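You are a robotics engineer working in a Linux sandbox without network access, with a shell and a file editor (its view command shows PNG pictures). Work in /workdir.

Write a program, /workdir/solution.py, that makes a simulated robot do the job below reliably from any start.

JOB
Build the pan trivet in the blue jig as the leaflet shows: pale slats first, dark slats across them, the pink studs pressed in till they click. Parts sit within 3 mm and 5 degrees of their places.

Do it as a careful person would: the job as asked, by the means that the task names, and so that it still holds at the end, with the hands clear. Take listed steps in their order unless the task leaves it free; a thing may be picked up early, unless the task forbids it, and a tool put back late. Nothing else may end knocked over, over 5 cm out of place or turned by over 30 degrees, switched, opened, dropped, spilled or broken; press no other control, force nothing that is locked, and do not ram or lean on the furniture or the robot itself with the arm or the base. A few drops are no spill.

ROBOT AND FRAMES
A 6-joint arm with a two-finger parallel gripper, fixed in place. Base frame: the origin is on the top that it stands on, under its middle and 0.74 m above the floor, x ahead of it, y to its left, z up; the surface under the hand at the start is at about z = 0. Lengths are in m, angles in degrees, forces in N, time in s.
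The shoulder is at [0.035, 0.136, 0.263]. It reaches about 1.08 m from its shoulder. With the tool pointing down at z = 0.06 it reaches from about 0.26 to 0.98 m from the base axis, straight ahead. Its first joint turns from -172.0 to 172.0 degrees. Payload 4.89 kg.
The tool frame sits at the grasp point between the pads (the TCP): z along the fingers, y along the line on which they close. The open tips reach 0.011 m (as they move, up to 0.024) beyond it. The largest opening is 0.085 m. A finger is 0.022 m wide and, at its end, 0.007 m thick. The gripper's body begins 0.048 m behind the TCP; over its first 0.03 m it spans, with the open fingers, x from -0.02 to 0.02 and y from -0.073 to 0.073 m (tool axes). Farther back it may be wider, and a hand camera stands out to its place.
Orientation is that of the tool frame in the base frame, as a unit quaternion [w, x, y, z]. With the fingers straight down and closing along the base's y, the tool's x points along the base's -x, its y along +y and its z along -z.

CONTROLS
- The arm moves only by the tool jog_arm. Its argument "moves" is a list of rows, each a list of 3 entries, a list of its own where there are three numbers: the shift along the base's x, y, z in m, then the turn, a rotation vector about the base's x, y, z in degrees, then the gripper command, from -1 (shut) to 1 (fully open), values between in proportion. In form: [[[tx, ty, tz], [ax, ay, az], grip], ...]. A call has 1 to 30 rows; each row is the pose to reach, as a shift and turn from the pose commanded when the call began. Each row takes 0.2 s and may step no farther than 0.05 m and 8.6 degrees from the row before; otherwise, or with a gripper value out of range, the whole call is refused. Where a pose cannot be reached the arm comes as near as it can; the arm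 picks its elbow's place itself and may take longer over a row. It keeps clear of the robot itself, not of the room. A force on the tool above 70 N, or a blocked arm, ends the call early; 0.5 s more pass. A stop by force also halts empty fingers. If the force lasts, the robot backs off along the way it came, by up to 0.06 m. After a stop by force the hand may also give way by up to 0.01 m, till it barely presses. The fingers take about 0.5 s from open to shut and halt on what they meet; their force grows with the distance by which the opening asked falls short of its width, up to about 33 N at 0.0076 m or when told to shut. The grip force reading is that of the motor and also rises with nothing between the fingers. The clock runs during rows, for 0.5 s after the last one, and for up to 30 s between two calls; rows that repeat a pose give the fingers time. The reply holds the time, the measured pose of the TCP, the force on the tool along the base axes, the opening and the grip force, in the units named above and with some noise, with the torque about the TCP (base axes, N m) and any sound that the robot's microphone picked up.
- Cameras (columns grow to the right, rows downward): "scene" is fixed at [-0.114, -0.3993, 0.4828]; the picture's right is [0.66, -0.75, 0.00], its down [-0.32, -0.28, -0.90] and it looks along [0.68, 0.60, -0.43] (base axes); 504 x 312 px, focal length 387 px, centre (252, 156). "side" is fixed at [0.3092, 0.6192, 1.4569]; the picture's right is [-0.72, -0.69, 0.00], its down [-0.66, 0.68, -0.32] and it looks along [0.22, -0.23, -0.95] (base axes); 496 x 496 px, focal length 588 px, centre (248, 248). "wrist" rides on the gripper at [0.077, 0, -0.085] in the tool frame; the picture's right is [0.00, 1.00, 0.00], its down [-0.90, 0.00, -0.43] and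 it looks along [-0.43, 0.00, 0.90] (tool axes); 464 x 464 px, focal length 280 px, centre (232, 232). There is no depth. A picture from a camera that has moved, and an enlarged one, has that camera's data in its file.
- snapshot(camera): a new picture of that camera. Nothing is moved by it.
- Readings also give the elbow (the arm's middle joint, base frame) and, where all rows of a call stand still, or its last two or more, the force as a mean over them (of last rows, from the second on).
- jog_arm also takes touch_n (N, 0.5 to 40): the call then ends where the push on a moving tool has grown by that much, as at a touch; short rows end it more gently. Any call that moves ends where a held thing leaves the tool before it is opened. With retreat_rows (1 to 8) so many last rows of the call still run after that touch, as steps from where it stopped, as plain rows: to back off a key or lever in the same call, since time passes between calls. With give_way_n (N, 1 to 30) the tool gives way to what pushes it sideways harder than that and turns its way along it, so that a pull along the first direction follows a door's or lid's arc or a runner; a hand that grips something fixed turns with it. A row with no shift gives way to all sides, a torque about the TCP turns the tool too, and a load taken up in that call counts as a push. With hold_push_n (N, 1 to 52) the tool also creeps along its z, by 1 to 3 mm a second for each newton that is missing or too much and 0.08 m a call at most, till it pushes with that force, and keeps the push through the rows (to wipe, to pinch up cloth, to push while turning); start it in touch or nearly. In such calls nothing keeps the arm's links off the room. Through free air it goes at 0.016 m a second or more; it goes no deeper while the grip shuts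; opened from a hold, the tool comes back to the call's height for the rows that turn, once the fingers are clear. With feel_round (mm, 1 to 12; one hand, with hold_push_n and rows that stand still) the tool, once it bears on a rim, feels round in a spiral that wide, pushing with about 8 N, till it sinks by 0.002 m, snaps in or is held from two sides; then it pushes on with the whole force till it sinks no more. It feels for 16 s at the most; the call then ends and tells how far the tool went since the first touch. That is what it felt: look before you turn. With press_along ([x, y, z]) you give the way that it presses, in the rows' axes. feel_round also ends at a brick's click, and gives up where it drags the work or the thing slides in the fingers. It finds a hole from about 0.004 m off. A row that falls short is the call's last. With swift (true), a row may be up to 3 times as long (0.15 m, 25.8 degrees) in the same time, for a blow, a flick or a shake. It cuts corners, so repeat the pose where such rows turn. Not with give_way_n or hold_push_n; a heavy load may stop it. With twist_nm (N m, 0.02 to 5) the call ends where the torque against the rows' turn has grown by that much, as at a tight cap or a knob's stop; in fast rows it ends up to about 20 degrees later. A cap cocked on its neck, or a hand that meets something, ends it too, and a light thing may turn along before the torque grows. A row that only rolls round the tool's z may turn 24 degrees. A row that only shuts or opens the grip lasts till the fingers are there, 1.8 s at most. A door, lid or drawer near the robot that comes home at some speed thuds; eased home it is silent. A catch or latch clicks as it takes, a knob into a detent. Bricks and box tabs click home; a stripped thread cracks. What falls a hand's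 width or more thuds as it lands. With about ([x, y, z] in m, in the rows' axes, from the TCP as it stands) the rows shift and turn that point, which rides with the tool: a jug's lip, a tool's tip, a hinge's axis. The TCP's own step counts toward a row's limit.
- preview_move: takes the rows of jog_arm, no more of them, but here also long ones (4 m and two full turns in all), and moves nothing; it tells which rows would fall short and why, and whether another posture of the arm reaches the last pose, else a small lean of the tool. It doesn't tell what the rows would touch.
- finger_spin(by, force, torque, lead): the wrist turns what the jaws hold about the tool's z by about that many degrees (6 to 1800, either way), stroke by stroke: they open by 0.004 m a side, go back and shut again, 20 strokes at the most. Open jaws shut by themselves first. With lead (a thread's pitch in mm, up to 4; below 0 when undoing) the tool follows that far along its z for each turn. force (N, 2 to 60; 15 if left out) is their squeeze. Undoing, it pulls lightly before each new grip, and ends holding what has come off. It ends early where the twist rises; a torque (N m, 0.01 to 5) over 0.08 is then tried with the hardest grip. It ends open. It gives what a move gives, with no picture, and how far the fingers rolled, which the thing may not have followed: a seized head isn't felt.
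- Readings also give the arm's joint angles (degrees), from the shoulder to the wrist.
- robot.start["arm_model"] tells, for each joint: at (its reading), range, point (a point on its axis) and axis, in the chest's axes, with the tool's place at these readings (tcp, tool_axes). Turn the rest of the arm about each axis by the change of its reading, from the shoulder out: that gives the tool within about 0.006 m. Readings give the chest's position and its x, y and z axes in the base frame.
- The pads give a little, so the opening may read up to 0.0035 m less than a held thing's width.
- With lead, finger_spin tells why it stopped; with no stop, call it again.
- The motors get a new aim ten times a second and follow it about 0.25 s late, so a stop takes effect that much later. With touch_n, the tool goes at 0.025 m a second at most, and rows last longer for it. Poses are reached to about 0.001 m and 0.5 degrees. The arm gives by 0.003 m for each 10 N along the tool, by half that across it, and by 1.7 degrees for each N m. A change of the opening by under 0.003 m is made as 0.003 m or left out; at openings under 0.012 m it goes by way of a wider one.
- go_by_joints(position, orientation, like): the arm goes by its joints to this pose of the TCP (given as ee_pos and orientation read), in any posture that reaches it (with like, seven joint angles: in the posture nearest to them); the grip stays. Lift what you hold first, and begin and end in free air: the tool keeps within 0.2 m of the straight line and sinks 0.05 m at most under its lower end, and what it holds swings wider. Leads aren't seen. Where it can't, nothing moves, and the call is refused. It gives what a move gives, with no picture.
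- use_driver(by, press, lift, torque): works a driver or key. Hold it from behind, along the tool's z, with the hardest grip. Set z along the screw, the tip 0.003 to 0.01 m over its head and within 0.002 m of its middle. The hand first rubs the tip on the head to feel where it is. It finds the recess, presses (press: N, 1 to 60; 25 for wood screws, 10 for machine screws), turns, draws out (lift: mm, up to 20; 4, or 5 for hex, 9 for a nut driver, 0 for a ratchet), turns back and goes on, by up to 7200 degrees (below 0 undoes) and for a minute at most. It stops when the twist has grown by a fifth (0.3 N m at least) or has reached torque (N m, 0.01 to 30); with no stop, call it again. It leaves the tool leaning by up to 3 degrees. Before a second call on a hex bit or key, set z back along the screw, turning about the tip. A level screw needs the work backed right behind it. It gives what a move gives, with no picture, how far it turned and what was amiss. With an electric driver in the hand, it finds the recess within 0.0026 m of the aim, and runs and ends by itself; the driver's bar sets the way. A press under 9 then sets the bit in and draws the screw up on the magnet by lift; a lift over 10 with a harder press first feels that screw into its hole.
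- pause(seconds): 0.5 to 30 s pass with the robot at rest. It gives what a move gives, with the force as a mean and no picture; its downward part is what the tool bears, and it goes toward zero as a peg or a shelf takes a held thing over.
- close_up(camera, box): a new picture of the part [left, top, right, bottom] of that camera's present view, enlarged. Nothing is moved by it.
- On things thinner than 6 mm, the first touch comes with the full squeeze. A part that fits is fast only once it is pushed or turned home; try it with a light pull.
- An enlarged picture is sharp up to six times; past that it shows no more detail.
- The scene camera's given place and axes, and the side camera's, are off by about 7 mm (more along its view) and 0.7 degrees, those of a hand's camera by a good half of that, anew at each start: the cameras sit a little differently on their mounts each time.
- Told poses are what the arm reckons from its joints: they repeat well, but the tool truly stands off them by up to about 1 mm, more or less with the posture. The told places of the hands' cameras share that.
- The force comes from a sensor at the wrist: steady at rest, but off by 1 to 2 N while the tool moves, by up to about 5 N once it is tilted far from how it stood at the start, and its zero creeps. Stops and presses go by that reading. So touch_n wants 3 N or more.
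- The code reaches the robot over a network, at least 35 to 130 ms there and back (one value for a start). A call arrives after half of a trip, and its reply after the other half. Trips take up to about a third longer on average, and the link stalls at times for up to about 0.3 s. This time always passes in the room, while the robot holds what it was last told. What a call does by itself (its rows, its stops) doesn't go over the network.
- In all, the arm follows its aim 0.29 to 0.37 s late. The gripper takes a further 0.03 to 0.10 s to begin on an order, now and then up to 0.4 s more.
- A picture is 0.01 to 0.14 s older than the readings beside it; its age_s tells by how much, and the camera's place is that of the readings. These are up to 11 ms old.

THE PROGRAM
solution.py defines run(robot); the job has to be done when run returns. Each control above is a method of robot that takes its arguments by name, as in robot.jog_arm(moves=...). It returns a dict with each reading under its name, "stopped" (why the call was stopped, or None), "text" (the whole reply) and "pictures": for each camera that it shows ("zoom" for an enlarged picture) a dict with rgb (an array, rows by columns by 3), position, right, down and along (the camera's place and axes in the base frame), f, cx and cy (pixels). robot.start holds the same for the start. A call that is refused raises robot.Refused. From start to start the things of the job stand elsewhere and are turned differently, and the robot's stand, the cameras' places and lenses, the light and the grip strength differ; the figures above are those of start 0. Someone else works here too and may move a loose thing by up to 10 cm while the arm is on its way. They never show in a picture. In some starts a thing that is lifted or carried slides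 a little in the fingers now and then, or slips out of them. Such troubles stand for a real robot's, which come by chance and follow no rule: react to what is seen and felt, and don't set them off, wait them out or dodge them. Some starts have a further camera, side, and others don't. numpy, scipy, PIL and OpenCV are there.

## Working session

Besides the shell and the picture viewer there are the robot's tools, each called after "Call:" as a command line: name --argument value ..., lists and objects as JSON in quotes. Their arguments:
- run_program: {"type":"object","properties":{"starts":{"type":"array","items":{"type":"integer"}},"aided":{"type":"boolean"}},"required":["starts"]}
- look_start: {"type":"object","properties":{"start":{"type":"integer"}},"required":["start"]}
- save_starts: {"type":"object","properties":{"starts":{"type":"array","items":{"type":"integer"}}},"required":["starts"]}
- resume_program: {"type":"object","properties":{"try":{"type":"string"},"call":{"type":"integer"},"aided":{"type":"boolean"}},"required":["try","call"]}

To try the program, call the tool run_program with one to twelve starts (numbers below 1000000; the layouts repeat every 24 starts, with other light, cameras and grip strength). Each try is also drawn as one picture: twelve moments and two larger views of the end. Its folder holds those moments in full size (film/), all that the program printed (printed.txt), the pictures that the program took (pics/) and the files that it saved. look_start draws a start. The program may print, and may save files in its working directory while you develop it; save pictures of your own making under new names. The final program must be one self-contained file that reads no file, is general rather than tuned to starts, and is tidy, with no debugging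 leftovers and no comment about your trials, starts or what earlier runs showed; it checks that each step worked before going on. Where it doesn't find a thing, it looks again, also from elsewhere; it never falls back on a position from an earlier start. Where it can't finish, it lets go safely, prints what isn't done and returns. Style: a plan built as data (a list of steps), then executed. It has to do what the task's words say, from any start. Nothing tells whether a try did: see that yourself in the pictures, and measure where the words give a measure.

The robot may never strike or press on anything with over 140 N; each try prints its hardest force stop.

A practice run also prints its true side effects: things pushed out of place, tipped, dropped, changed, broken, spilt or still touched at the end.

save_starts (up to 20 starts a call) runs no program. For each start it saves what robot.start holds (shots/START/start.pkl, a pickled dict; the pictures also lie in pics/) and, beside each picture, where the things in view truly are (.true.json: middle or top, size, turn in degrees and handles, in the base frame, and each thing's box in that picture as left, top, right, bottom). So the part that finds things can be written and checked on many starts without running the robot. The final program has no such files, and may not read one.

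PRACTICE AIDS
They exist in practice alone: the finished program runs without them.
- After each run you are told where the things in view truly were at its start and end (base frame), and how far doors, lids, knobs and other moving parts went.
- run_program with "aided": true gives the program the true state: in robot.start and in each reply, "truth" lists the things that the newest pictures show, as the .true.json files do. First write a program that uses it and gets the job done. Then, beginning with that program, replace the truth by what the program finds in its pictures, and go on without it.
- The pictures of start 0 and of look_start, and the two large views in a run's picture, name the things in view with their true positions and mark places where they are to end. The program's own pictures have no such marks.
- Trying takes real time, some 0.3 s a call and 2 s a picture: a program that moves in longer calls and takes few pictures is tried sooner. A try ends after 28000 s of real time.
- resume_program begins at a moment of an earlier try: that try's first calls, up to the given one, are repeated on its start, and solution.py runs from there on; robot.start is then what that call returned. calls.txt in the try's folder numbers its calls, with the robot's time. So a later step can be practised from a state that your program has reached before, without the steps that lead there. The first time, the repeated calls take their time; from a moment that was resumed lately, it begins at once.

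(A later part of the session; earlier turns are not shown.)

Call:
run_program --starts '[2021,2015,2005,2016,2014,2020]'

```text
start 2021: the program ran to its end; ended at 727 s after 385 calls; force stops 0; side effects: none; picture: runs/055_start2021/film.png
truly, at the start (base frame, m): long pale slat middle [0.304, -0.327, 0.011], turned 9.0 degrees; short pale slat middle [0.31, -0.267, 0.011], turned 12.0 degrees; long pale slat middle [0.391, -0.214, 0.011], turned 2.0 degrees; long pale slat middle [0.335, -0.175, 0.011], turned 0.0 degrees; short pale slat middle [0.37, -0.107, 0.011], turned -36.0 degrees; short dark slat middle [0.247, -0.664, 0.011], turned -9.0 degrees; long dark slat middle [0.343, -0.72, 0.011], turned -7.0 degrees; long dark slat middle [0.341, -0.776, 0.011], turned 6.0 degrees; short dark slat middle [0.185, -0.86, 0.011], turned 30.0 degrees; long dark slat middle [0.399, -0.889, 0.011], turned 12.0 degrees; silicone stud middle [0.223, -0.106, 0.008], turned 175.0 degrees; silicone stud middle [0.185, -0.24, 0.013], turned -90.0 degrees; silicone stud middle [0.164, -0.558, 0.008], turned 123.0 degrees; silicone stud middle [0.087, -0.566, 0.008], turned 155.0 degrees; silicone stud middle [0.185, -0.76, 0.013], turned -90.0 degrees; silicone stud middle [0.214, -0.803, 0.008], turned -60.0 degrees
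truly, at the end (base frame, m): long pale slat middle [0.285, -0.5, 0.023], turned -90.0 degrees; short pale slat middle [0.365, -0.5, 0.023], turned 90.0 degrees; long pale slat middle [0.325, -0.5, 0.023], turned -90.0 degrees; long pale slat middle [0.245, -0.5, 0.023], turned -90.0 degrees; short pale slat middle [0.205, -0.5, 0.023], turned -90.0 degrees; short dark slat middle [0.285, -0.42, 0.023], turned 0.0 degrees; long dark slat middle [0.286, -0.461, 0.023], turned 0.0 degrees; long dark slat middle [0.286, -0.5, 0.023], turned 0.0 degrees; short dark slat middle [0.285, -0.581, 0.023], turned 0.0 degrees; long dark slat middle [0.284, -0.54, 0.023], turned 180.0 degrees; silicone stud middle [0.226, -0.46, 0.035], turned -2.0 degrees; silicone stud middle [0.346, -0.461, 0.035], turned -34.0 degrees; silicone stud middle [0.346, -0.501, 0.035], turned 163.0 degrees; silicone stud middle [0.226, -0.5, 0.035], turned 62.0 degrees; silicone stud middle [0.344, -0.54, 0.035], turned -98.0 degrees; silicone stud middle [0.224, -0.54, 0.035], turned -8.0 degrees
the trivet is built

start 2015: the program ran to its end; ended at 842 s after 427 calls; force stops 1, the hardest at 70 N; side effects: none; picture: runs/055_start2015/film.png
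truly, at the start (base frame, m): long pale slat middle [0.492, -0.115, 0.011], turned 53.0 degrees; short pale slat middle [0.413, -0.113, 0.011], turned 36.0 degrees; long pale slat middle [0.411, -0.05, 0.011], turned 47.0 degrees; long pale slat middle [0.397, 0.01, 0.011], turned 44.0 degrees; short pale slat middle [0.192, -0.103, 0.011], turned 16.0 degrees; short dark slat middle [0.66, -0.42, 0.011], turned 34.0 degrees; long dark slat middle [0.752, -0.419, 0.011], turned 40.0 degrees; long dark slat middle [0.785, -0.453, 0.011], turned 45.0 degrees; short dark slat middle [0.823, -0.489, 0.011], turned 43.0 degrees; long dark slat middle [0.815, -0.615, 0.011], turned 44.0 degrees; silicone stud middle [0.384, 0.094, 0.008], turned 154.0 degrees; silicone stud middle [0.3, -0.18, 0.013], turned -45.0 degrees; silicone stud middle [0.598, -0.103, 0.008], turned -110.0 degrees; silicone stud middle [0.429, -0.519, 0.008], turned -146.0 degrees; silicone stud middle [0.668, -0.548, 0.013], turned -45.0 degrees; silicone stud middle [0.808, -0.562, 0.008], turned -6.0 degrees
truly, at the end (base frame, m): long pale slat middle [0.555, -0.294, 0.023], turned -46.0 degrees; short pale slat middle [0.611, -0.237, 0.023], turned 134.0 degrees; long pale slat middle [0.583, -0.265, 0.023], turned 134.0 degrees; long pale slat middle [0.526, -0.322, 0.023], turned -46.0 degrees; short pale slat middle [0.498, -0.35, 0.023], turned -45.0 degrees; short dark slat middle [0.499, -0.237, 0.023], turned 45.0 degrees; long dark slat middle [0.527, -0.265, 0.023], turned 45.0 degrees; long dark slat middle [0.555, -0.294, 0.023], turned 45.0 degrees; short dark slat middle [0.61, -0.351, 0.023], turned 45.0 degrees; long dark slat middle [0.583, -0.323, 0.023], turned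 45.0 degrees; silicone stud middle [0.485, -0.308, 0.035], turned 79.0 degrees; silicone stud middle [0.57, -0.223, 0.035], turned 9.0 degrees; silicone stud middle [0.597, -0.251, 0.035], turned -81.0 degrees; silicone stud middle [0.512, -0.336, 0.035], turned -125.0 degrees; silicone stud middle [0.625, -0.28, 0.035], turned -63.0 degrees; silicone stud middle [0.54, -0.365, 0.035], turned 73.0 degrees
press in the stud at (0, 60): the part slipped out of the fingers
press in the stud at (0, -60): the part slipped out of the fingers
press in the stud at (40, -60): the part slipped out of the fingers
the trivet is built

start 2005: the program ran to its end; ended at 792 s after 417 calls; force stops 0; side effects: none; picture: runs/055_start2005/film.png
truly, at the start (base frame, m): long pale slat middle [0.424, -0.201, 0.011], turned 42.0 degrees; short pale slat middle [0.48, -0.049, 0.011], turned 50.0 degrees; long pale slat middle [0.408, -0.051, 0.011], turned 45.0 degrees; long pale slat middle [0.418, 0.013, 0.011], turned 42.0 degrees; short pale slat middle [0.225, -0.054, 0.011], turned 25.0 degrees; short dark slat middle [0.73, -0.33, 0.011], turned 56.0 degrees; long dark slat middle [0.752, -0.395, 0.011], turned 41.0 degrees; long dark slat middle [0.791, -0.446, 0.011], turned 50.0 degrees; short dark slat middle [0.785, -0.515, 0.011], turned 49.0 degrees; long dark slat middle [0.818, -0.566, 0.011], turned 57.0 degrees; silicone stud middle [0.408, 0.095, 0.008], turned 54.0 degrees; silicone stud middle [0.3, -0.18, 0.013], turned -45.0 degrees; silicone stud middle [0.504, -0.403, 0.008], turned 113.0 degrees; silicone stud middle [0.599, -0.435, 0.008], turned 173.0 degrees; silicone stud middle [0.668, -0.548, 0.013], turned -45.0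 degrees; silicone stud middle [0.892, -0.442, 0.008], turned 107.0 degrees
truly, at the end (base frame, m): long pale slat middle [0.555, -0.294, 0.023], turned -45.0 degrees; short pale slat middle [0.612, -0.237, 0.023], turned 135.0 degrees; long pale slat middle [0.584, -0.265, 0.023], turned -45.0 degrees; long pale slat middle [0.527, -0.322, 0.023], turned -45.0 degrees; short pale slat middle [0.499, -0.35, 0.023], turned -45.0 degrees; short dark slat middle [0.499, -0.237, 0.023], turned 45.0 degrees; long dark slat middle [0.527, -0.265, 0.023], turned 45.0 degrees; long dark slat middle [0.555, -0.294, 0.023], turned 45.0 degrees; short dark slat middle [0.612, -0.35, 0.023], turned 45.0 degrees; long dark slat middle [0.584, -0.322, 0.023], turned 45.0 degrees; silicone stud middle [0.485, -0.307, 0.035], turned 80.0 degrees; silicone stud middle [0.57, -0.223, 0.035], turned 9.0 degrees; silicone stud middle [0.598, -0.252, 0.035], turned -123.0 degrees; silicone stud middle [0.626, -0.279, 0.035], turned -140.0 degrees; silicone stud middle [0.513, -0.337, 0.035], turned -53.0 degrees; silicone stud middle [0.541, -0.365, 0.035], turned 6.0 degrees
the trivet is built

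start 2016: the program ran to its end; ended at 918 s after 448 calls; force stops 0; side effects: none; picture: runs/055_start2016/film.png
truly, at the start (base frame, m): long pale slat middle [0.787, 0.314, 0.011], turned -51.0 degrees; short pale slat middle [0.818, 0.356, 0.011], turned -47.0 degrees; long pale slat middle [0.859, 0.379, 0.011], turned -49.0 degrees; long pale slat middle [0.843, 0.604, 0.011], turned 141.0 degrees; short pale slat middle [0.903, 0.442, 0.011], turned -24.0 degrees; short dark slat middle [0.525, 0.074, 0.011], turned -50.0 degrees; long dark slat middle [0.511, 0.019, 0.011], turned -48.0 degrees; long dark slat middle [0.489, -0.027, 0.011], turned -40.0 degrees; short dark slat middle [0.406, -0.024, 0.011], turned -53.0 degrees; long dark slat middle [0.363, -0.058, 0.011], turned -50.0 degrees; silicone stud middle [0.742, 0.58, 0.008], turned -143.0 degrees; silicone stud middle [0.631, 0.467, 0.008], turned -47.0 degrees; silicone stud middle [0.779, 0.257, 0.008], turned 166.0 degrees; silicone stud middle [0.576, 0.337, 0.008], turned 177.0 degrees; silicone stud middle [0.379, 0.082, 0.008], turned 103.0 degrees; silicone stud middle [0.356, -0.164, 0.008], turned -13.0 degrees
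truly, at the end (base frame, m): long pale slat middle [0.626, 0.223, 0.023], turned -135.0 degrees; short pale slat middle [0.682, 0.166, 0.023], turned -135.0 degrees; long pale slat middle [0.654, 0.195, 0.023], turned -135.0 degrees; long pale slat middle [0.598, 0.252, 0.023], turned -135.0 degrees; short pale slat middle [0.569, 0.28, 0.023], turned -135.0 degrees; short dark slat middle [0.682, 0.28, 0.023], turned -45.0 degrees; long dark slat middle [0.654, 0.251, 0.023], turned -45.0 degrees; long dark slat middle [0.626, 0.223, 0.023], turned -45.0 degrees; short dark slat middle [0.569, 0.166, 0.023], turned -45.0 degrees; long dark slat middle [0.597, 0.195, 0.023], turned -45.0 degrees; silicone stud middle [0.555, 0.238, 0.035], turned 167.0 degrees; silicone stud middle [0.697, 0.209, 0.035], turned -155.0 degrees; silicone stud middle [0.668, 0.181, 0.035], turned -134.0 degrees; silicone stud middle [0.639, 0.153, 0.035], turned 168.0 degrees; silicone stud middle [0.583, 0.266, 0.035], turned 134.0 degrees; silicone stud middle [0.612, 0.294, 0.035], turned 102.0 degrees
lay the long dark slat at (-40, 0): the fingers met something
the trivet is built

start 2014: the program ran to its end; ended at 834 s after 426 calls; force stops 0; side effects: none; picture: runs/055_start2014/film.png
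truly, at the start (base frame, m): long pale slat middle [0.538, -0.003, 0.011], turned 41.0 degrees; short pale slat middle [0.439, -0.041, 0.011], turned 45.0 degrees; long pale slat middle [0.447, 0.06, 0.011], turned 43.0 degrees; long pale slat middle [0.395, 0.073, 0.011], turned 46.0 degrees; short pale slat middle [0.374, 0.17, 0.011], turned -130.0 degrees; short dark slat middle [0.702, -0.302, 0.011], turned 36.0 degrees; long dark slat middle [0.782, -0.315, 0.011], turned 47.0 degrees; long dark slat middle [0.832, -0.336, 0.011], turned 38.0 degrees; short dark slat middle [0.827, -0.41, 0.011], turned 45.0 degrees; long dark slat middle [0.917, -0.378, 0.011], turned 43.0 degrees; silicone stud middle [0.164, 0.098, 0.008], turned 91.0 degrees; silicone stud middle [0.505, 0.034, 0.008], turned 15.0 degrees; silicone stud middle [0.53, -0.349, 0.008], turned 177.0 degrees; silicone stud middle [0.637, -0.024, 0.008], turned 174.0 degrees; silicone stud middle [0.703, -0.442, 0.013], turned -45.0 degrees; silicone stud middle [0.919, -0.457, 0.008], turned -40.0 degrees
truly, at the end (base frame, m): long pale slat middle [0.591, -0.188, 0.023], turned -45.0 degrees; short pale slat middle [0.647, -0.131, 0.023], turned -45.0 degrees; long pale slat middle [0.619, -0.16, 0.023], turned -45.0 degrees; long pale slat middle [0.562, -0.216, 0.023], turned -45.0 degrees; short pale slat middle [0.534, -0.244, 0.023], turned 135.0 degrees; short dark slat middle [0.534, -0.131, 0.023], turned 45.0 degrees; long dark slat middle [0.562, -0.16, 0.023], turned 45.0 degrees; long dark slat middle [0.59, -0.188, 0.023], turned 45.0 degrees; short dark slat middle [0.647, -0.244, 0.023], turned 45.0 degrees; long dark slat middle [0.619, -0.216, 0.023], turned 45.0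 degrees; silicone stud middle [0.52, -0.202, 0.035], turned 57.0 degrees; silicone stud middle [0.605, -0.118, 0.035], turned -123.0 degrees; silicone stud middle [0.661, -0.173, 0.035], turned -138.0 degrees; silicone stud middle [0.633, -0.146, 0.035], turned -103.0 degrees; silicone stud middle [0.548, -0.231, 0.035], turned -86.0 degrees; silicone stud middle [0.576, -0.258, 0.035], turned 49.0 degrees
lay the long pale slat at (0, -40): the part is not where it was
lay the short pale slat at (0, 80): the part slipped out of the fingers
the trivet is built

start 2020: the program ran to its end; ended at 780 s after 395 calls; force stops 0; side effects: none; picture: runs/055_start2020/film.png
truly, at the start (base frame, m): long pale slat middle [0.337, -0.226, 0.011], turned -9.0 degrees; short pale slat middle [0.295, -0.175, 0.011], turned 0.0 degrees; long pale slat middle [0.369, -0.132, 0.011], turned -6.0 degrees; long pale slat middle [0.384, 0.057, 0.011], turned -169.0 degrees; short pale slat middle [0.313, -0.017, 0.011], turned -4.0 degrees; short dark slat middle [0.372, -0.553, 0.011], turned 22.0 degrees; long dark slat middle [0.344, -0.636, 0.011], turned 5.0 degrees; long dark slat middle [0.356, -0.684, 0.011], turned 5.0 degrees; short dark slat middle [0.311, -0.746, 0.011], turned 16.0 degrees; long dark slat middle [0.245, -0.809, 0.011], turned 7.0 degrees; silicone stud middle [0.458, -0.056, 0.008], turned 43.0 degrees; silicone stud middle [0.446, -0.288, 0.008], turned 137.0 degrees; silicone stud middle [0.128, -0.543, 0.008], turned -119.0 degrees; silicone stud middle [0.185, -0.66, 0.013], turned -90.0 degrees; silicone stud middle [0.123, -0.731, 0.008], turned 73.0 degrees; leaflet middle [0.592, -0.421, 0.133], turned -95.0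 degrees
truly, at the end (base frame, m): long pale slat middle [0.285, -0.4, 0.023], turned -90.0 degrees; short pale slat middle [0.365, -0.4, 0.023], turned -90.0 degrees; long pale slat middle [0.325, -0.4, 0.023], turned -90.0 degrees; long pale slat middle [0.245, -0.4, 0.023], turned 90.0 degrees; short pale slat middle [0.205, -0.4, 0.023], turned -90.0 degrees; short dark slat middle [0.285, -0.32, 0.023], turned 0.0 degrees; long dark slat middle [0.285, -0.36, 0.023], turned 0.0 degrees; long dark slat middle [0.284, -0.399, 0.023], turned 0.0 degrees; short dark slat middle [0.285, -0.48, 0.023], turned 0.0 degrees; long dark slat middle [0.284, -0.44, 0.023], turned 0.0 degrees; silicone stud middle [0.225, -0.361, 0.035], turned -2.0 degrees; silicone stud middle [0.224, -0.4, 0.035], turned -10.0 degrees; silicone stud middle [0.344, -0.399, 0.035], turned 18.0 degrees; silicone stud middle [0.345, -0.36, 0.035], turned 168.0 degrees; silicone stud middle [0.344, -0.44, 0.035], turned -97.0 degrees; silicone stud middle [0.224, -0.44, 0.035], turned -114.0 degrees
lay the long dark slat at (40, 0): the fingers met something
the trivet is built
```

```bash
cd /workdir; sed -n '/check the dark/,$p' runs/055_start2015/trace.txt | grep -v -E "parts \[|STEP (clear|find)" | cut -c1-190
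```

```text
STEP check the dark slats t448 real326 call 225
STEP press in the stud at (0, 60) t456 real331 call 229
    examined 49 ('pink', 0) [-104.1  163.3    7.5  -50.5  -79.   -50.7] z [ 1. -0.  0.] True True
    choose None pink [-104.1  163.3    7.5]
    choose pink open 30 lean 8/7 camup 0.1 tip [-2.   0.   3.3] t5.6
    track 50 take<restage<fetch pink 0 d [-0.2 -0.3 -0.1 -0.   0.1  0. ] q1.00 at [-104.3  163.2    7.3]
    choose pink open 30 lean 8/7 camup 0.1 tip [-2.   0.   3.2] t5.5
    t476 take<restage<fetch err [-0.7 -0.  -0.3] F [-0.1 -0.3  0. ] w30.4  
    t477 grip<take<restage err [0. 0. 0.] F [-0.1 -0.1  0. ] w14.4  
    t486 put_down<restage<fetch err [0.2 0.3 3.2] F [0.  0.  0.5] w14.4 stopped in row 14: the force on the tool changed by as much as was ask 
    t487 grip<let_go<put_down err [0. 0. 0.] F [ 0.  -0.2  0. ] w22.8  
    examined 51 ('pink', 0) [-198.2   63.6    7.5  -24.3  -87.7  -24.3] z [ 1. -0. -0.] True True
    choose pink open 30 lean 45/45 camup -0.7 tip [1.5 0.  4.3] t0.1
    track 52 take<fetch<fill pink 0 d [-0.  -0.9  0.4 -0.1  0.1  0. ] q1.00 at [-199.    63.     7.4]
    choose pink open 30 lean 45/45 camup -0.7 tip [1.5 0.  4.3] t0.0
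    t498 take<fetch<fill err [-0.5  0.9  0.3] F [ 0.4  0.4 -0.4] w30.0  
    t499 grip<take<fetch err [0.1 0.  0. ] F [ 0.3  0.5 -0.5] w14.0  
    track 53 look_in_hand<insert<fill pink 0 d [ 0.3 -0.1 -0.   0.3 -0.1 -0. ] q1.00 at [-0.3 59.  56.9]
    t510 insert<fill<press_in_stud err [-0.2 -0.9  3.8] F [ 0.3  0.  -0.3] w14.4 stopped in row 10: the force on the tool changed by as much as was ask 
    t520 insert<fill<press_in_stud err [-5.8 -3.1 -4.2] F [-0.6 -1.4  0.8] w0.0 stopped in row 2: the held thing left the tool; the commanded pose is  
TROUBLE the part slipped out of the fingers call 255
    examined 60 ('pink', 0) [  0.   60.9  34.7   0.8  -0.  176. ] z [0. 0. 1.] True True
STEP press in the stud at (0, 60) t545 real404 call 270
    track 61 press_in_stud<carry_out<run pink 0 d [-0.1  0.7  0.2 -2.3  0.1 -0.6] q0.97 at [-0.1 60.7 35.2]
    t555 touch_top<press_in_stud<carry_out err [ 0.7 -0.6  8.5] F [-0.5 -0.3  1.4] w0.0 stopped in row 15: the force on the tool changed by as much as was ask 
    t561 rise<press_in_stud<carry_out err [-0.4 -0.1  2.1] F [-4.1  3.8 26.4] w0.0   snap
STEP press in the stud at (40, 60) t562 real417 call 279
    examined 63 ('pink', 0) [ 260.3 -100.2   11.1   -0.5   -0.1 -163.7] z [0. 0. 1.] True True
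    choose pink open 30 lean 0/0 camup 0.0 tip [0. 0. 2.] t0.1
    track 64 take<fetch<fill pink 0 d [-0.3  0.1 -0.  -0.1  0.1  1. ] q1.00 at [ 260.6 -100.3   11.1]
    choose pink open 30 lean 0/0 camup 0.0 tip [0. 0. 2.] t0.1
    t580 take<fetch<fill err [0.1 0.4 0.5] F [-0.6 -0.2  0.1] w30.0  
    t581 grip<take<fetch err [ 0.   0.  -0.1] F [-0.6 -0.2  0.1] w14.4  
    track 65 look_in_hand<insert<fill pink 0 d [-0.3 -0.3  0.1  0.  -0.1  0. ] q0.87 at [40.5 59.6 56.2]
    t590 insert<fill<press_in_stud err [ 0.3  0.3 -0.4] F [-0.8 -0.2 -0.6] w14.8  
    t592 grip<let_go<fill err [ 0.  -0.1  0. ] F [-0.8 -0.4 -0.6] w23.2  
    track 66 press_in_stud<carry_out<run pink 0 d [-0.2  0.5 -0.1  0.1 -1.1 -0.1] q0.97 at [39.8 60.5 34.9]
    t599 touch_top<press_in_stud<carry_out err [ 0.5 -0.7  8.1] F [0.  0.1 0.8] w0.0 stopped in row 14: the force on the tool changed by as much as was ask 
    t604 rise<press_in_stud<carry_out err [-0.4 -0.2  2.2] F [-2.6  0.8 18.4] w0.0   snap
STEP press in the stud at (-40, 60) t606 real447 call 303
    examined 68 ('pink', 0) [-259.5 -100.1   11.6    0.    -1.1    5.1] z [ 0. -0.  1.] True True
    choose pink open 30 lean 14/15 camup 0.2 tip [-4.3 -2.5  4.8] t0.1
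    track 69 take<fetch<fill pink 0 d [0.2 0.1 0.1 0.3 0.2 1.6] q1.00 at [-259.3  -99.9   11.7]
    choose pink open 30 lean 14/15 camup 0.2 tip [-4.3 -2.5  4.8] t0.0
    t622 take<fetch<fill err [0.1 0.  0.4] F [-0.2  0.3 -0.5] w30.0  
    t623 grip<take<fetch err [ 0.   0.  -0.1] F [-0.2  0.  -0.5] w14.0  
    track 70 look_in_hand<insert<fill pink 0 d [-0.   0.1  0.   0.1 -0.  -0. ] q0.94 at [-39.4  59.4  55.7]
    t633 insert<fill<press_in_stud err [ 0.2 -0.8 -0.2] F [0.2 1.4 1.2] w14.8  
    t634 grip<let_go<fill err [-0.8  0.1 -1. ] F [ 0.  -0.1  0.4] w23.6  
    track 71 press_in_stud<carry_out<run pink 0 d [ 0.6 -0.6 -0.4  0.7  0.1 -0.6] q1.00 at [-39.4  59.4  34.6]
    t642 touch_top<press_in_stud<carry_out err [-0.   0.4  8.7] F [ 0.  -0.6  1. ] w0.0 stopped in row 13: the force on the tool changed by as much as was ask 
    t646 rise<press_in_stud<carry_out err [-0.1  0.2  2. ] F [-1.7  3.5 20.7] w0.0   snap
STEP press in the stud at (0, -60) t648 real484 call 327
    examined 72 ('pink', 0) [  70.5 -249.3    7.5  -77.6  -63.4  -77.8] z [ 1. -0.  0.] True True
    choose pink open 30 lean 45/45 camup 0.7 tip [1.5 0.  4.3] t0.0
    track 73 take<fetch<fill pink 0 d [-0.2  0.   0.4  0.1  0.1 -0. ] q1.00 at [  70.6 -248.9    7.3]
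    choose pink open 30 lean 45/45 camup 0.7 tip [1.5 0.  4.3] t0.0
    t657 take<fetch<fill err [ 0.3 -0.5 -0.5] F [ 0.3  0.5 -1.2] w30.0  
    t658 grip<take<fetch err [ 0.   0.1 -0.1] F [ 0.4  0.5 -1.3] w14.0  
    track 74 look_in_hand<insert<fill pink 0 d [-0.   0.2 -0.1 -0.5 -0.5 -0. ] q1.00 at [  0.1 -60.6  55.3]
    t668 insert<fill<press_in_stud err [-2.  -3.   3.4] F [-3.7 -4.1  6. ] w0.0 stopped in row 10: the force on the tool changed by as much as was ask 
TROUBLE the part slipped out of the fingers call 339
    t669 rise<empty_hand<survey err [ 1.2  3.  -3.1] F [ 0.1 -0.3 -0.8] w0.0 stopped in row 3: the held thing left the tool; the commanded pose is  
    examined 81 ('pink', 0) [  1.4 -59.   34.8   0.4  -0.  175.7] z [0. 0. 1.] True True
STEP press in the stud at (0, -60) t696 real518 call 354
    track 82 press_in_stud<carry_out<run pink 0 d [1.1 1.1 0.5 0.6 0.  1.7] q1.00 at [  1.1 -58.9  35.5]
    t705 touch_top<press_in_stud<carry_out err [0.5 0.  8.6] F [-0.1 -0.4  1.1] w0.0 stopped in row 15: the force on the tool changed by as much as was ask 
    t710 rise<press_in_stud<carry_out err [-0.4 -0.1  1.9] F [-5.7  4.5 21.2] w0.0   snap
STEP press in the stud at (40, -60) t711 real530 call 362
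    examined 83 ('pink', 0) [369.5 -10.4   7.4  30.8 -86.1  30.8] z [ 1. -0.  0.] True True
    choose pink open 30 lean 38/52 camup -0.6 tip [0.5 0.  5.2] t0.0
    track 84 take<fetch<fill pink 0 d [-0.1 -0.1  1.2 -0.   0.1  0. ] q1.00 at [368.6 -11.2   7.3]
    choose pink open 30 lean 38/52 camup -0.6 tip [0.5 0.  5.2] t0.0
    t724 take<fetch<fill err [-0.3  0.2 -0.4] F [ 0.4 -0.3 -0.3] w30.0  
    t725 grip<take<fetch err [ 0.  -0.1 -0.1] F [ 0.2 -0.6 -0.5] w14.0  
    track 85 look_in_hand<insert<fill pink 0 d [ 0.1  0.2 -0.  -0.1 -0.  -0. ] q0.85 at [ 40.1 -59.7  56.3]
    t736 insert<fill<press_in_stud err [ 1.1 -0.1  3.1] F [ 1.2 -0.2 -1.1] w14.4 stopped in row 11: the force on the tool changed by as much as was ask 
    t743 insert<fill<press_in_stud err [-0.1  5.8 -1.9] F [1.5 0.3 0.2] w0.0 stopped in row 2: the force on the tool passed its limit at 70 N (the  
TROUBLE the part slipped out of the fingers call 375
    examined 92 ('pink', 0) [ 39.5 -61.5  34.7   0.1  -0.7  12.8] z [ 0. -0.  1.] True True
STEP press in the stud at (40, -60) t771 real576 call 390
    track 93 press_in_stud<carry_out<run pink 0 d [-0.7 -1.3 -0.2  1.9  0.1 -0. ] q1.00 at [ 39.3 -61.3  34.8]
    t780 touch_top<press_in_stud<carry_out err [0.2 0.5 8.6] F [-0.4 -0.8  0.9] w0.0 stopped in row 14: the force on the tool changed by as much as was ask 
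    t786 rise<press_in_stud<carry_out err [-0.2  0.3  1.9] F [-3.7  3.5 24.1] w0.0   snap
STEP press in the stud at (-40, -60) t788 real590 call 399
    examined 94 ('pink', 0) [-396.4  151.6    7.5 -117.   -19.7 -116.9] z [ 1.  0. -0.] True True
    choose pink open 30 lean 38/52 camup 0.6 tip [0.5 0.  5.2] t0.0
    track 95 take<fetch<fill pink 0 d [-0.2 -0.4  0.5 -0.1 -0.1 -0. ] q1.00 at [-396.1  152.2    7.3]
    choose pink open 30 lean 38/52 camup 0.6 tip [0.5 0.  5.2] t0.0
    t800 take<fetch<fill err [ 0.3 -0.1 -0.3] F [ 0.3 -0.4 -0.7] w30.0  
    t802 grip<take<fetch err [0. 0. 0.] F [ 0.3  0.  -0.7] w14.0  
    track 96 look_in_hand<insert<fill pink 0 d [0.  0.2 0.1 0.3 0.  0. ] q0.92 at [-40.5 -60.2  56.8]
    t813 insert<fill<press_in_stud err [-0.4 -0.1 -0.2] F [ 1.5 -0.2 -0.3] w14.8  
    t815 grip<let_go<fill err [0. 0. 0.] F [ 1.5  0.1 -0.4] w24.4  
    track 97 press_in_stud<carry_out<run pink 0 d [-0.2 -0.   0.1 -1.1  0.2 -0.5] q1.00 at [-40.2 -60.   35.1]
    t824 touch_top<press_in_stud<carry_out err [ 0.2 -0.1  8.7] F [-0.9 -0.1  0.6] w0.0 stopped in row 13: the force on the tool changed by as much as was ask 
    t830 rise<press_in_stud<carry_out err [-0.4  0.1  2.1] F [-5.6  5.4 28.6] w0.0   snap
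STEP check the trivet t831 real618 call 422
END t842 real625 mount [ 2.  -3.6 -9.5 -0.3  0.2 -0. ]
```

```bash
cd /workdir; for s in 2016 2020; do grep -B8 -A3 "fingers met" runs/055_start$s/trace.txt | cut -c1-230; echo; done
```

```text
    t274 touch_top<lay_slat<carry_out err [0.2 0.3 8.1] F [-0.4 -0.2  2.4] w0.0 stopped in row 18: the force on the tool changed by as much as was ask 
STEP check the pale slats t275 real212 call 134
STEP lay the long dark slat at (-40, 0) t281 real216 call 138
    choose dark open 30 lean 0/0 camup 0.0 tip [-20.   0.   4.] t0.0
    track 33 take<fetch<fill dark 210 d [-0.1 -0.3 -0.   0.  -0.  -0. ] q1.00 at [225.   62.9  11.2]
    choose dark open 30 lean 0/0 camup 0.0 tip [-20.   0.   4.] t0.0
    t288 take<fetch<fill err [-0.   0.7  6.4] F [-0.6 -0.2  1.2] w30.1 stopped in row 10: the force on the tool changed by as much as was ask 
    t289 grip<take<fetch err [0.1 0.1 0.1] F [-0.1  0.   0.8] w30.1  
TROUBLE the fingers met something call 144
STEP find the loose parts t290 real221 call 144
    parts [34, 35, 36, 37, 38] da210(385,13,11)1 da130(177,34,11)1 da130(330,19,11)1 da210(274,82,11)0 da210(210,124,11)0 pi0(-133,87,7)0 pi0(275,-75,7)0 pi0(-47,-115,7)0 pi0(-336,-169,7)0 pi0(465,82,7)0 pi0(-176,-171,7)0
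STEP clear the jig of stray studs t310 real237 call 156

    t294 grip<let_go<fill err [ 0.   0.  -0.1] F [ 0.1 -0.2 -0.7] w24.8  
    t302 touch_top<lay_slat<carry_out err [-0.5 -0.6  8.5] F [-0.4 -0.2  1.1] w0.0 stopped in row 17: the force on the tool changed by as much as was ask 
STEP lay the long dark slat at (40, 0) t303 real224 call 154
    choose dark open 30 lean 0/0 camup -0.0 tip [-20.   0.   4.] t0.0
    track 34 take<fetch<fill dark 210 d [-0.   0.4 -0.  -0.2  0.  -0.1] q0.99 at [409.1 -40.2  11.2]
    choose dark open 30 lean 0/0 camup -0.0 tip [-20.   0.   4.] t0.0
    t310 take<fetch<fill err [ 0.2 -0.6  7. ] F [0.  0.8 0.6] w30.0 stopped in row 10: the force on the tool changed by as much as was ask 
    t312 grip<take<fetch err [0. 0. 0.] F [0.1 0.7 0.5] w30.0  
TROUBLE the fingers met something call 160
STEP find the loose parts t313 real229 call 160
    parts [35, 36, 37, 38, 39] da130(346,26,11)1 da130(153,87,11)1 da210(443,-93,11)1 pi0(332,-163,7)0 pi0(-342,172,7)0 pi0(141,-156,7)0 pi0(-285,-123,7)0 pi0(260,-101,17)0 pi0(-111,162,7)0
STEP clear the jig of stray studs t332 real241 call 172
```

```bash
cd /workdir; cat > dev/insstat.py <<'E'
import re,glob,sys,numpy as np,collections
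rows=[]
for f in sorted(sum((glob.glob(f'/workdir/runs/{p}*/trace.txt') for p in sys.argv[1:]),[])):
    L=open(f,errors='ignore').read().split('\n')
    for i,l in enumerate(L):
        if 'look_in_hand<insert<fill pink' not in l: continue
        c=next((m for x in L[i::-1] if (m:=re.search(r'choose pink open \d+ lean (\d+)/(\d+) camup (\S+) tip \[(.*?)\]',x))),None)
        seq=[]
        for x in L[i+1:i+4]:
            m=re.search(r'insert<fill<press_in_stud err \[(.*?)\] F \[(.*?)\] w(\S+) ?(.*)',x)
            if not m: break
            seq.append((float(m.group(1).split()[2]),float(m.group(3)),m.group(4)[:60]))
        if not seq or not c: continue
        up=float(c.group(4).split()[0])<=0 and int(c.group(1))<32 and abs(int(c.group(1))-int(c.group(2)))<6
        rows.append((f.split('/')[3],'up' if up else 'flip' if float(c.group(3))<0 else 'steep',int(c.group(2)),seq))
for k in('up','steep','flip'):
    R=[r for r in rows if r[1]==k]; h=np.array([r[3][0][0]+2.5 for r in R])
    print(k,len(R),'heights',dict(sorted(collections.Counter(np.round(h*2)/2).items())).__repr__().replace('np.float64',''))
    print('   felt',sum(len(r[3])>1 for r in R),'popped',sum(any(s[1]<5 for s in r[3]) for r in R))
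    for r in R:
        if len(r[3])>1 or r[3][0][1]<5: print('     ',r[0],r[2],'h %.1f w%.0f'%(r[3][0][0]+2.5,r[3][0][1]),*[' -> h %.1f w%.0f %s'%(r[3][0][0]+2.5+s[0],s[1],s[2][17:50]) for s in r[3][1:]])
E
python3 dev/insstat.py 03 04 05
```

```text
up 42 heights {(1.5): 2, (2.0): 8, (2.5): 8, (3.0): 7, (3.5): 5, (6.0): 3, (6.5): 3, (7.0): 4, (7.5): 2}
   felt 12 popped 0
      030_start27 0 h 6.6 w15  -> h 0.6 w15  it sank and bears again, or is h
      030_start28 0 h 7.0 w14  -> h 0.8 w15 
      030_start37 0 h 6.2 w14  -> h 0.9 w15 
      030_start38 15 h 7.3 w14  -> h 0.3 w15 
      031_start29 0 h 6.0 w15  -> h 0.9 w15 
      031_start33 0 h 6.9 w14  -> h 1.1 w15  it sank and bears again, or is h
      038_start1000 0 h 7.0 w15  -> h 1.5 w15  it sank and bears again, or is h
      038_start1016 0 h 6.6 w14  -> h 0.9 w15 
      038_start1044 15 h 6.5 w14  -> h 0.9 w15  it sank and bears again, or is h
      044_start1022 0 h 6.0 w15  -> h 0.9 w15 
      048_start2015 0 h 7.3 w14  -> h 0.5 w15  it sank and bears again, or is h
      048_start2021 0 h 6.9 w15  -> h 0.2 w15  it sank and bears again, or is h
steep 145 heights {(2.0): 7, (2.5): 15, (3.0): 38, (3.5): 30, (4.0): 9, (4.5): 4, (5.5): 1, (6.0): 2, (6.5): 11, (7.0): 16, (7.5): 8, (8.0): 2, (8.5): 2}
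   felt 40 popped 4
      030_start27 45 h 6.4 w15  -> h 2.1 w16 
      030_start28 45 h 7.4 w14  -> h 3.7 w15 
      030_start45 45 h 6.7 w14  -> h 1.8 w16 
      030_start47 52 h 6.5 w15  -> h 2.7 w15 
      031_start24 52 h 7.1 w15  -> h 2.4 w15 
      031_start25 45 h 6.8 w15  -> h 1.5 w16 
      031_start25 45 h 6.8 w14  -> h 2.6 w16  it sank and bears again, or is h
      031_start26 45 h 6.8 w15  -> h 2.1 w15  it sank and bears again, or is h
      031_start26 52 h 7.1 w15  -> h 2.4 w15  it sank and bears again, or is h
      031_start30 45 h 6.8 w15  -> h 3.5 w0  the held thing left the tool; th
      031_start33 52 h 7.2 w14  -> h 3.3 w15 
      031_start43 45 h 7.2 w14  -> h 2.0 w15  it sank and bears again, or is h
      031_start46 60 h 6.3 w15  -> h 2.4 w14 
      038_start1000 52 h 7.7 w15  -> h 2.8 w14  it sank and bears again, or is h
      038_start1016 45 h 8.3 w15  -> h 2.9 w16  it sank and bears again, or is h
      038_start1043 45 h 6.8 w15  -> h 4.0 w15 
      038_start1044 45 h 7.2 w14  -> h 1.6 w16  it sank and bears again, or is h
      042_start1008 45 h 5.3 w0
      042_start1008 45 h 6.7 w15  -> h 1.1 w15 
      042_start1009 52 h 6.5 w14  -> h 2.7 w15 
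      042_start1009 45 h 6.8 w15  -> h 2.5 w16 
      042_start1010 45 h 7.3 w15  -> h 3.8 w15  it sank and bears again, or is h
      042_start1010 45 h 8.2 w15  -> h 1.7 w15  it sank and bears again, or is h
      042_start1012 45 h 8.2 w14  -> h 4.1 w14 
      042_start1013 45 h 6.0 w14  -> h 2.9 w0 
      042_start1013 45 h 6.8 w15  -> h 1.3 w15  it sank and bears again, or is h
      043_start1011 45 h 6.5 w15  -> h 2.2 w15 
      043_start1011 45 h 6.8 w15  -> h 1.4 w16  it sank and bears again, or is h
      043_start1017 60 h 8.3 w15  -> h 2.6 w15  it sank and bears again, or is h
      043_start1029 45 h 7.4 w15  -> h 2.9 w16  it sank and bears again, or is h
      043_start1029 45 h 7.6 w15  -> h 2.7 w15  it sank and bears again, or is h
      043_start1029 45 h 7.7 w15  -> h 1.8 w15  it sank and bears again, or is h
      043_start1030 45 h 7.5 w15  -> h 2.7 w16 
      044_start1018 45 h 7.1 w15  -> h 4.6 w15 
      044_start1018 45 h 7.3 w14  -> h 2.3 w16  it sank and bears again, or is h
      044_start1018 45 h 7.2 w15  -> h 2.2 w16  it sank and bears again, or is h
      048_start2015 52 h 6.4 w15  -> h 1.1 w15 
      048_start2021 45 h 6.7 w15  -> h 2.8 w15 
      055_start2015 45 h 5.9 w0
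      055_start2016 45 h 6.7 w14  -> h 2.0 w16 
      055_start2016 45 h 6.9 w14  -> h 2.3 w16  it sank and bears again, or is h
      055_start2020 45 h 6.4 w15  -> h 4.5 w15 
flip 98 heights {(2.0): 1, (2.5): 14, (3.0): 22, (3.5): 21, (4.0): 10, (4.5): 5, (5.0): 2, (5.5): 6, (6.0): 5, (6.5): 5, (7.0): 2, (7.5): 3, (8.0): 1, (9.0): 1}
   felt 22 popped 5
      030_start28 45 h 5.5 w15  -> h 2.3 w16  it sank and bears again, or is h
      030_start37 52 h 7.0 w15  -> h 3.0 w15 
      031_start24 45 h 5.7 w14  -> h 2.6 w15 
      031_start24 45 h 6.2 w15  -> h 2.6 w16  it sank and bears again, or is h
      031_start29 52 h 7.9 w14  -> h 5.0 w15 
      031_start29 45 h 5.7 w15  -> h 2.6 w16  it sank and bears again, or is h
      031_start33 45 h 6.4 w14  -> h 1.8 w16  it sank and bears again, or is h
      031_start46 45 h 7.6 w14  -> h 2.4 w14  it sank and bears again, or is h
      038_start1000 45 h 6.1 w15  -> h 2.7 w16  it sank and bears again, or is h
      038_start1001 45 h 5.5 w0
      038_start1043 45 h 6.0 w15  -> h 2.0 w16 
      043_start1017 45 h 6.3 w15  -> h 3.5 w15 
      043_start1029 45 h 6.4 w14  -> h 2.1 w15  it sank and bears again, or is h
      043_start1029 45 h 9.0 w15  -> h 2.8 w15  it sank and bears again, or is h
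      043_start1030 60 h 6.2 w14  -> h 3.7 w15 
      044_start1015 45 h 5.6 w15  -> h 1.6 w16  it sank and bears again, or is h
      044_start1019 45 h 7.3 w14  -> h 3.7 w15 
      044_start1022 52 h 6.7 w15  -> h 2.2 w15 
      048_start2021 52 h 6.2 w14  -> h 3.3 w0  it sank and bears again, or is h
      048_start2021 45 h 7.2 w14  -> h 4.2 w0  it sank and bears again, or is h
      055_start2015 45 h 6.3 w14  -> h 2.1 w0  the held thing left the tool; th
      055_start2015 52 h 5.6 w14  -> h 3.7 w0  the force on the tool passed its
      055_start2020 45 h 7.3 w15  -> h 3.1 w16  it sank and bears again, or is h
```

```bash
cd /workdir; cat solution.py | head; ls dev dev/src; wc -l dev/src/*
```

```text
import sys; sys.path.insert(0,'/workdir/dev')
from hooks import run
dev:
__pycache__
a.png
b.png
bh.pkl
bh.py
build.sh
cal.pkl
e1.py
ed.py
ends.py
exp.py
exp4.py
exp5.py
exp6.py
exp7.py
exp8.py
exp9.py
final_v1.py
final_v2.py
fitjig0.py
fitjig1.py
fitjig2.py
gaps.py
glare.py
glare2.py
h.pkl
hooks.py
inh.py
insp.py
insp2.py
insstat.py
kin0.py
lib0.py
lint.py
m_scene0.png
m_scene1.png
m_side0.png
m_side1.png
m_wrist0.png
m_wrist1.png
main.py
maps.py
meas.py
meas2.py
mem.py
mont.py
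off1.py
off2.py
off3.py
off4.py
off5.py
off6.py
old_main.py
pk.py
prevan.py
px.pkl
sheet.py
show.py
spot.py
src
src_v1
src_v2
st.py
studs.py
sum.sh
surv.py
t.py
t15.py
t2.py
tr.py
vis0.py
x22.pkl

dev/src:
a_geom.py
b_arm.py
c_parts.py
d_vision.py
e_grasp.py
f_job.py
g_plan.py
  159 dev/src/a_geom.py
  192 dev/src/b_arm.py
  118 dev/src/c_parts.py
  468 dev/src/d_vision.py
  111 dev/src/e_grasp.py
  669 dev/src/f_job.py
   63 dev/src/g_plan.py
 1780 total
```

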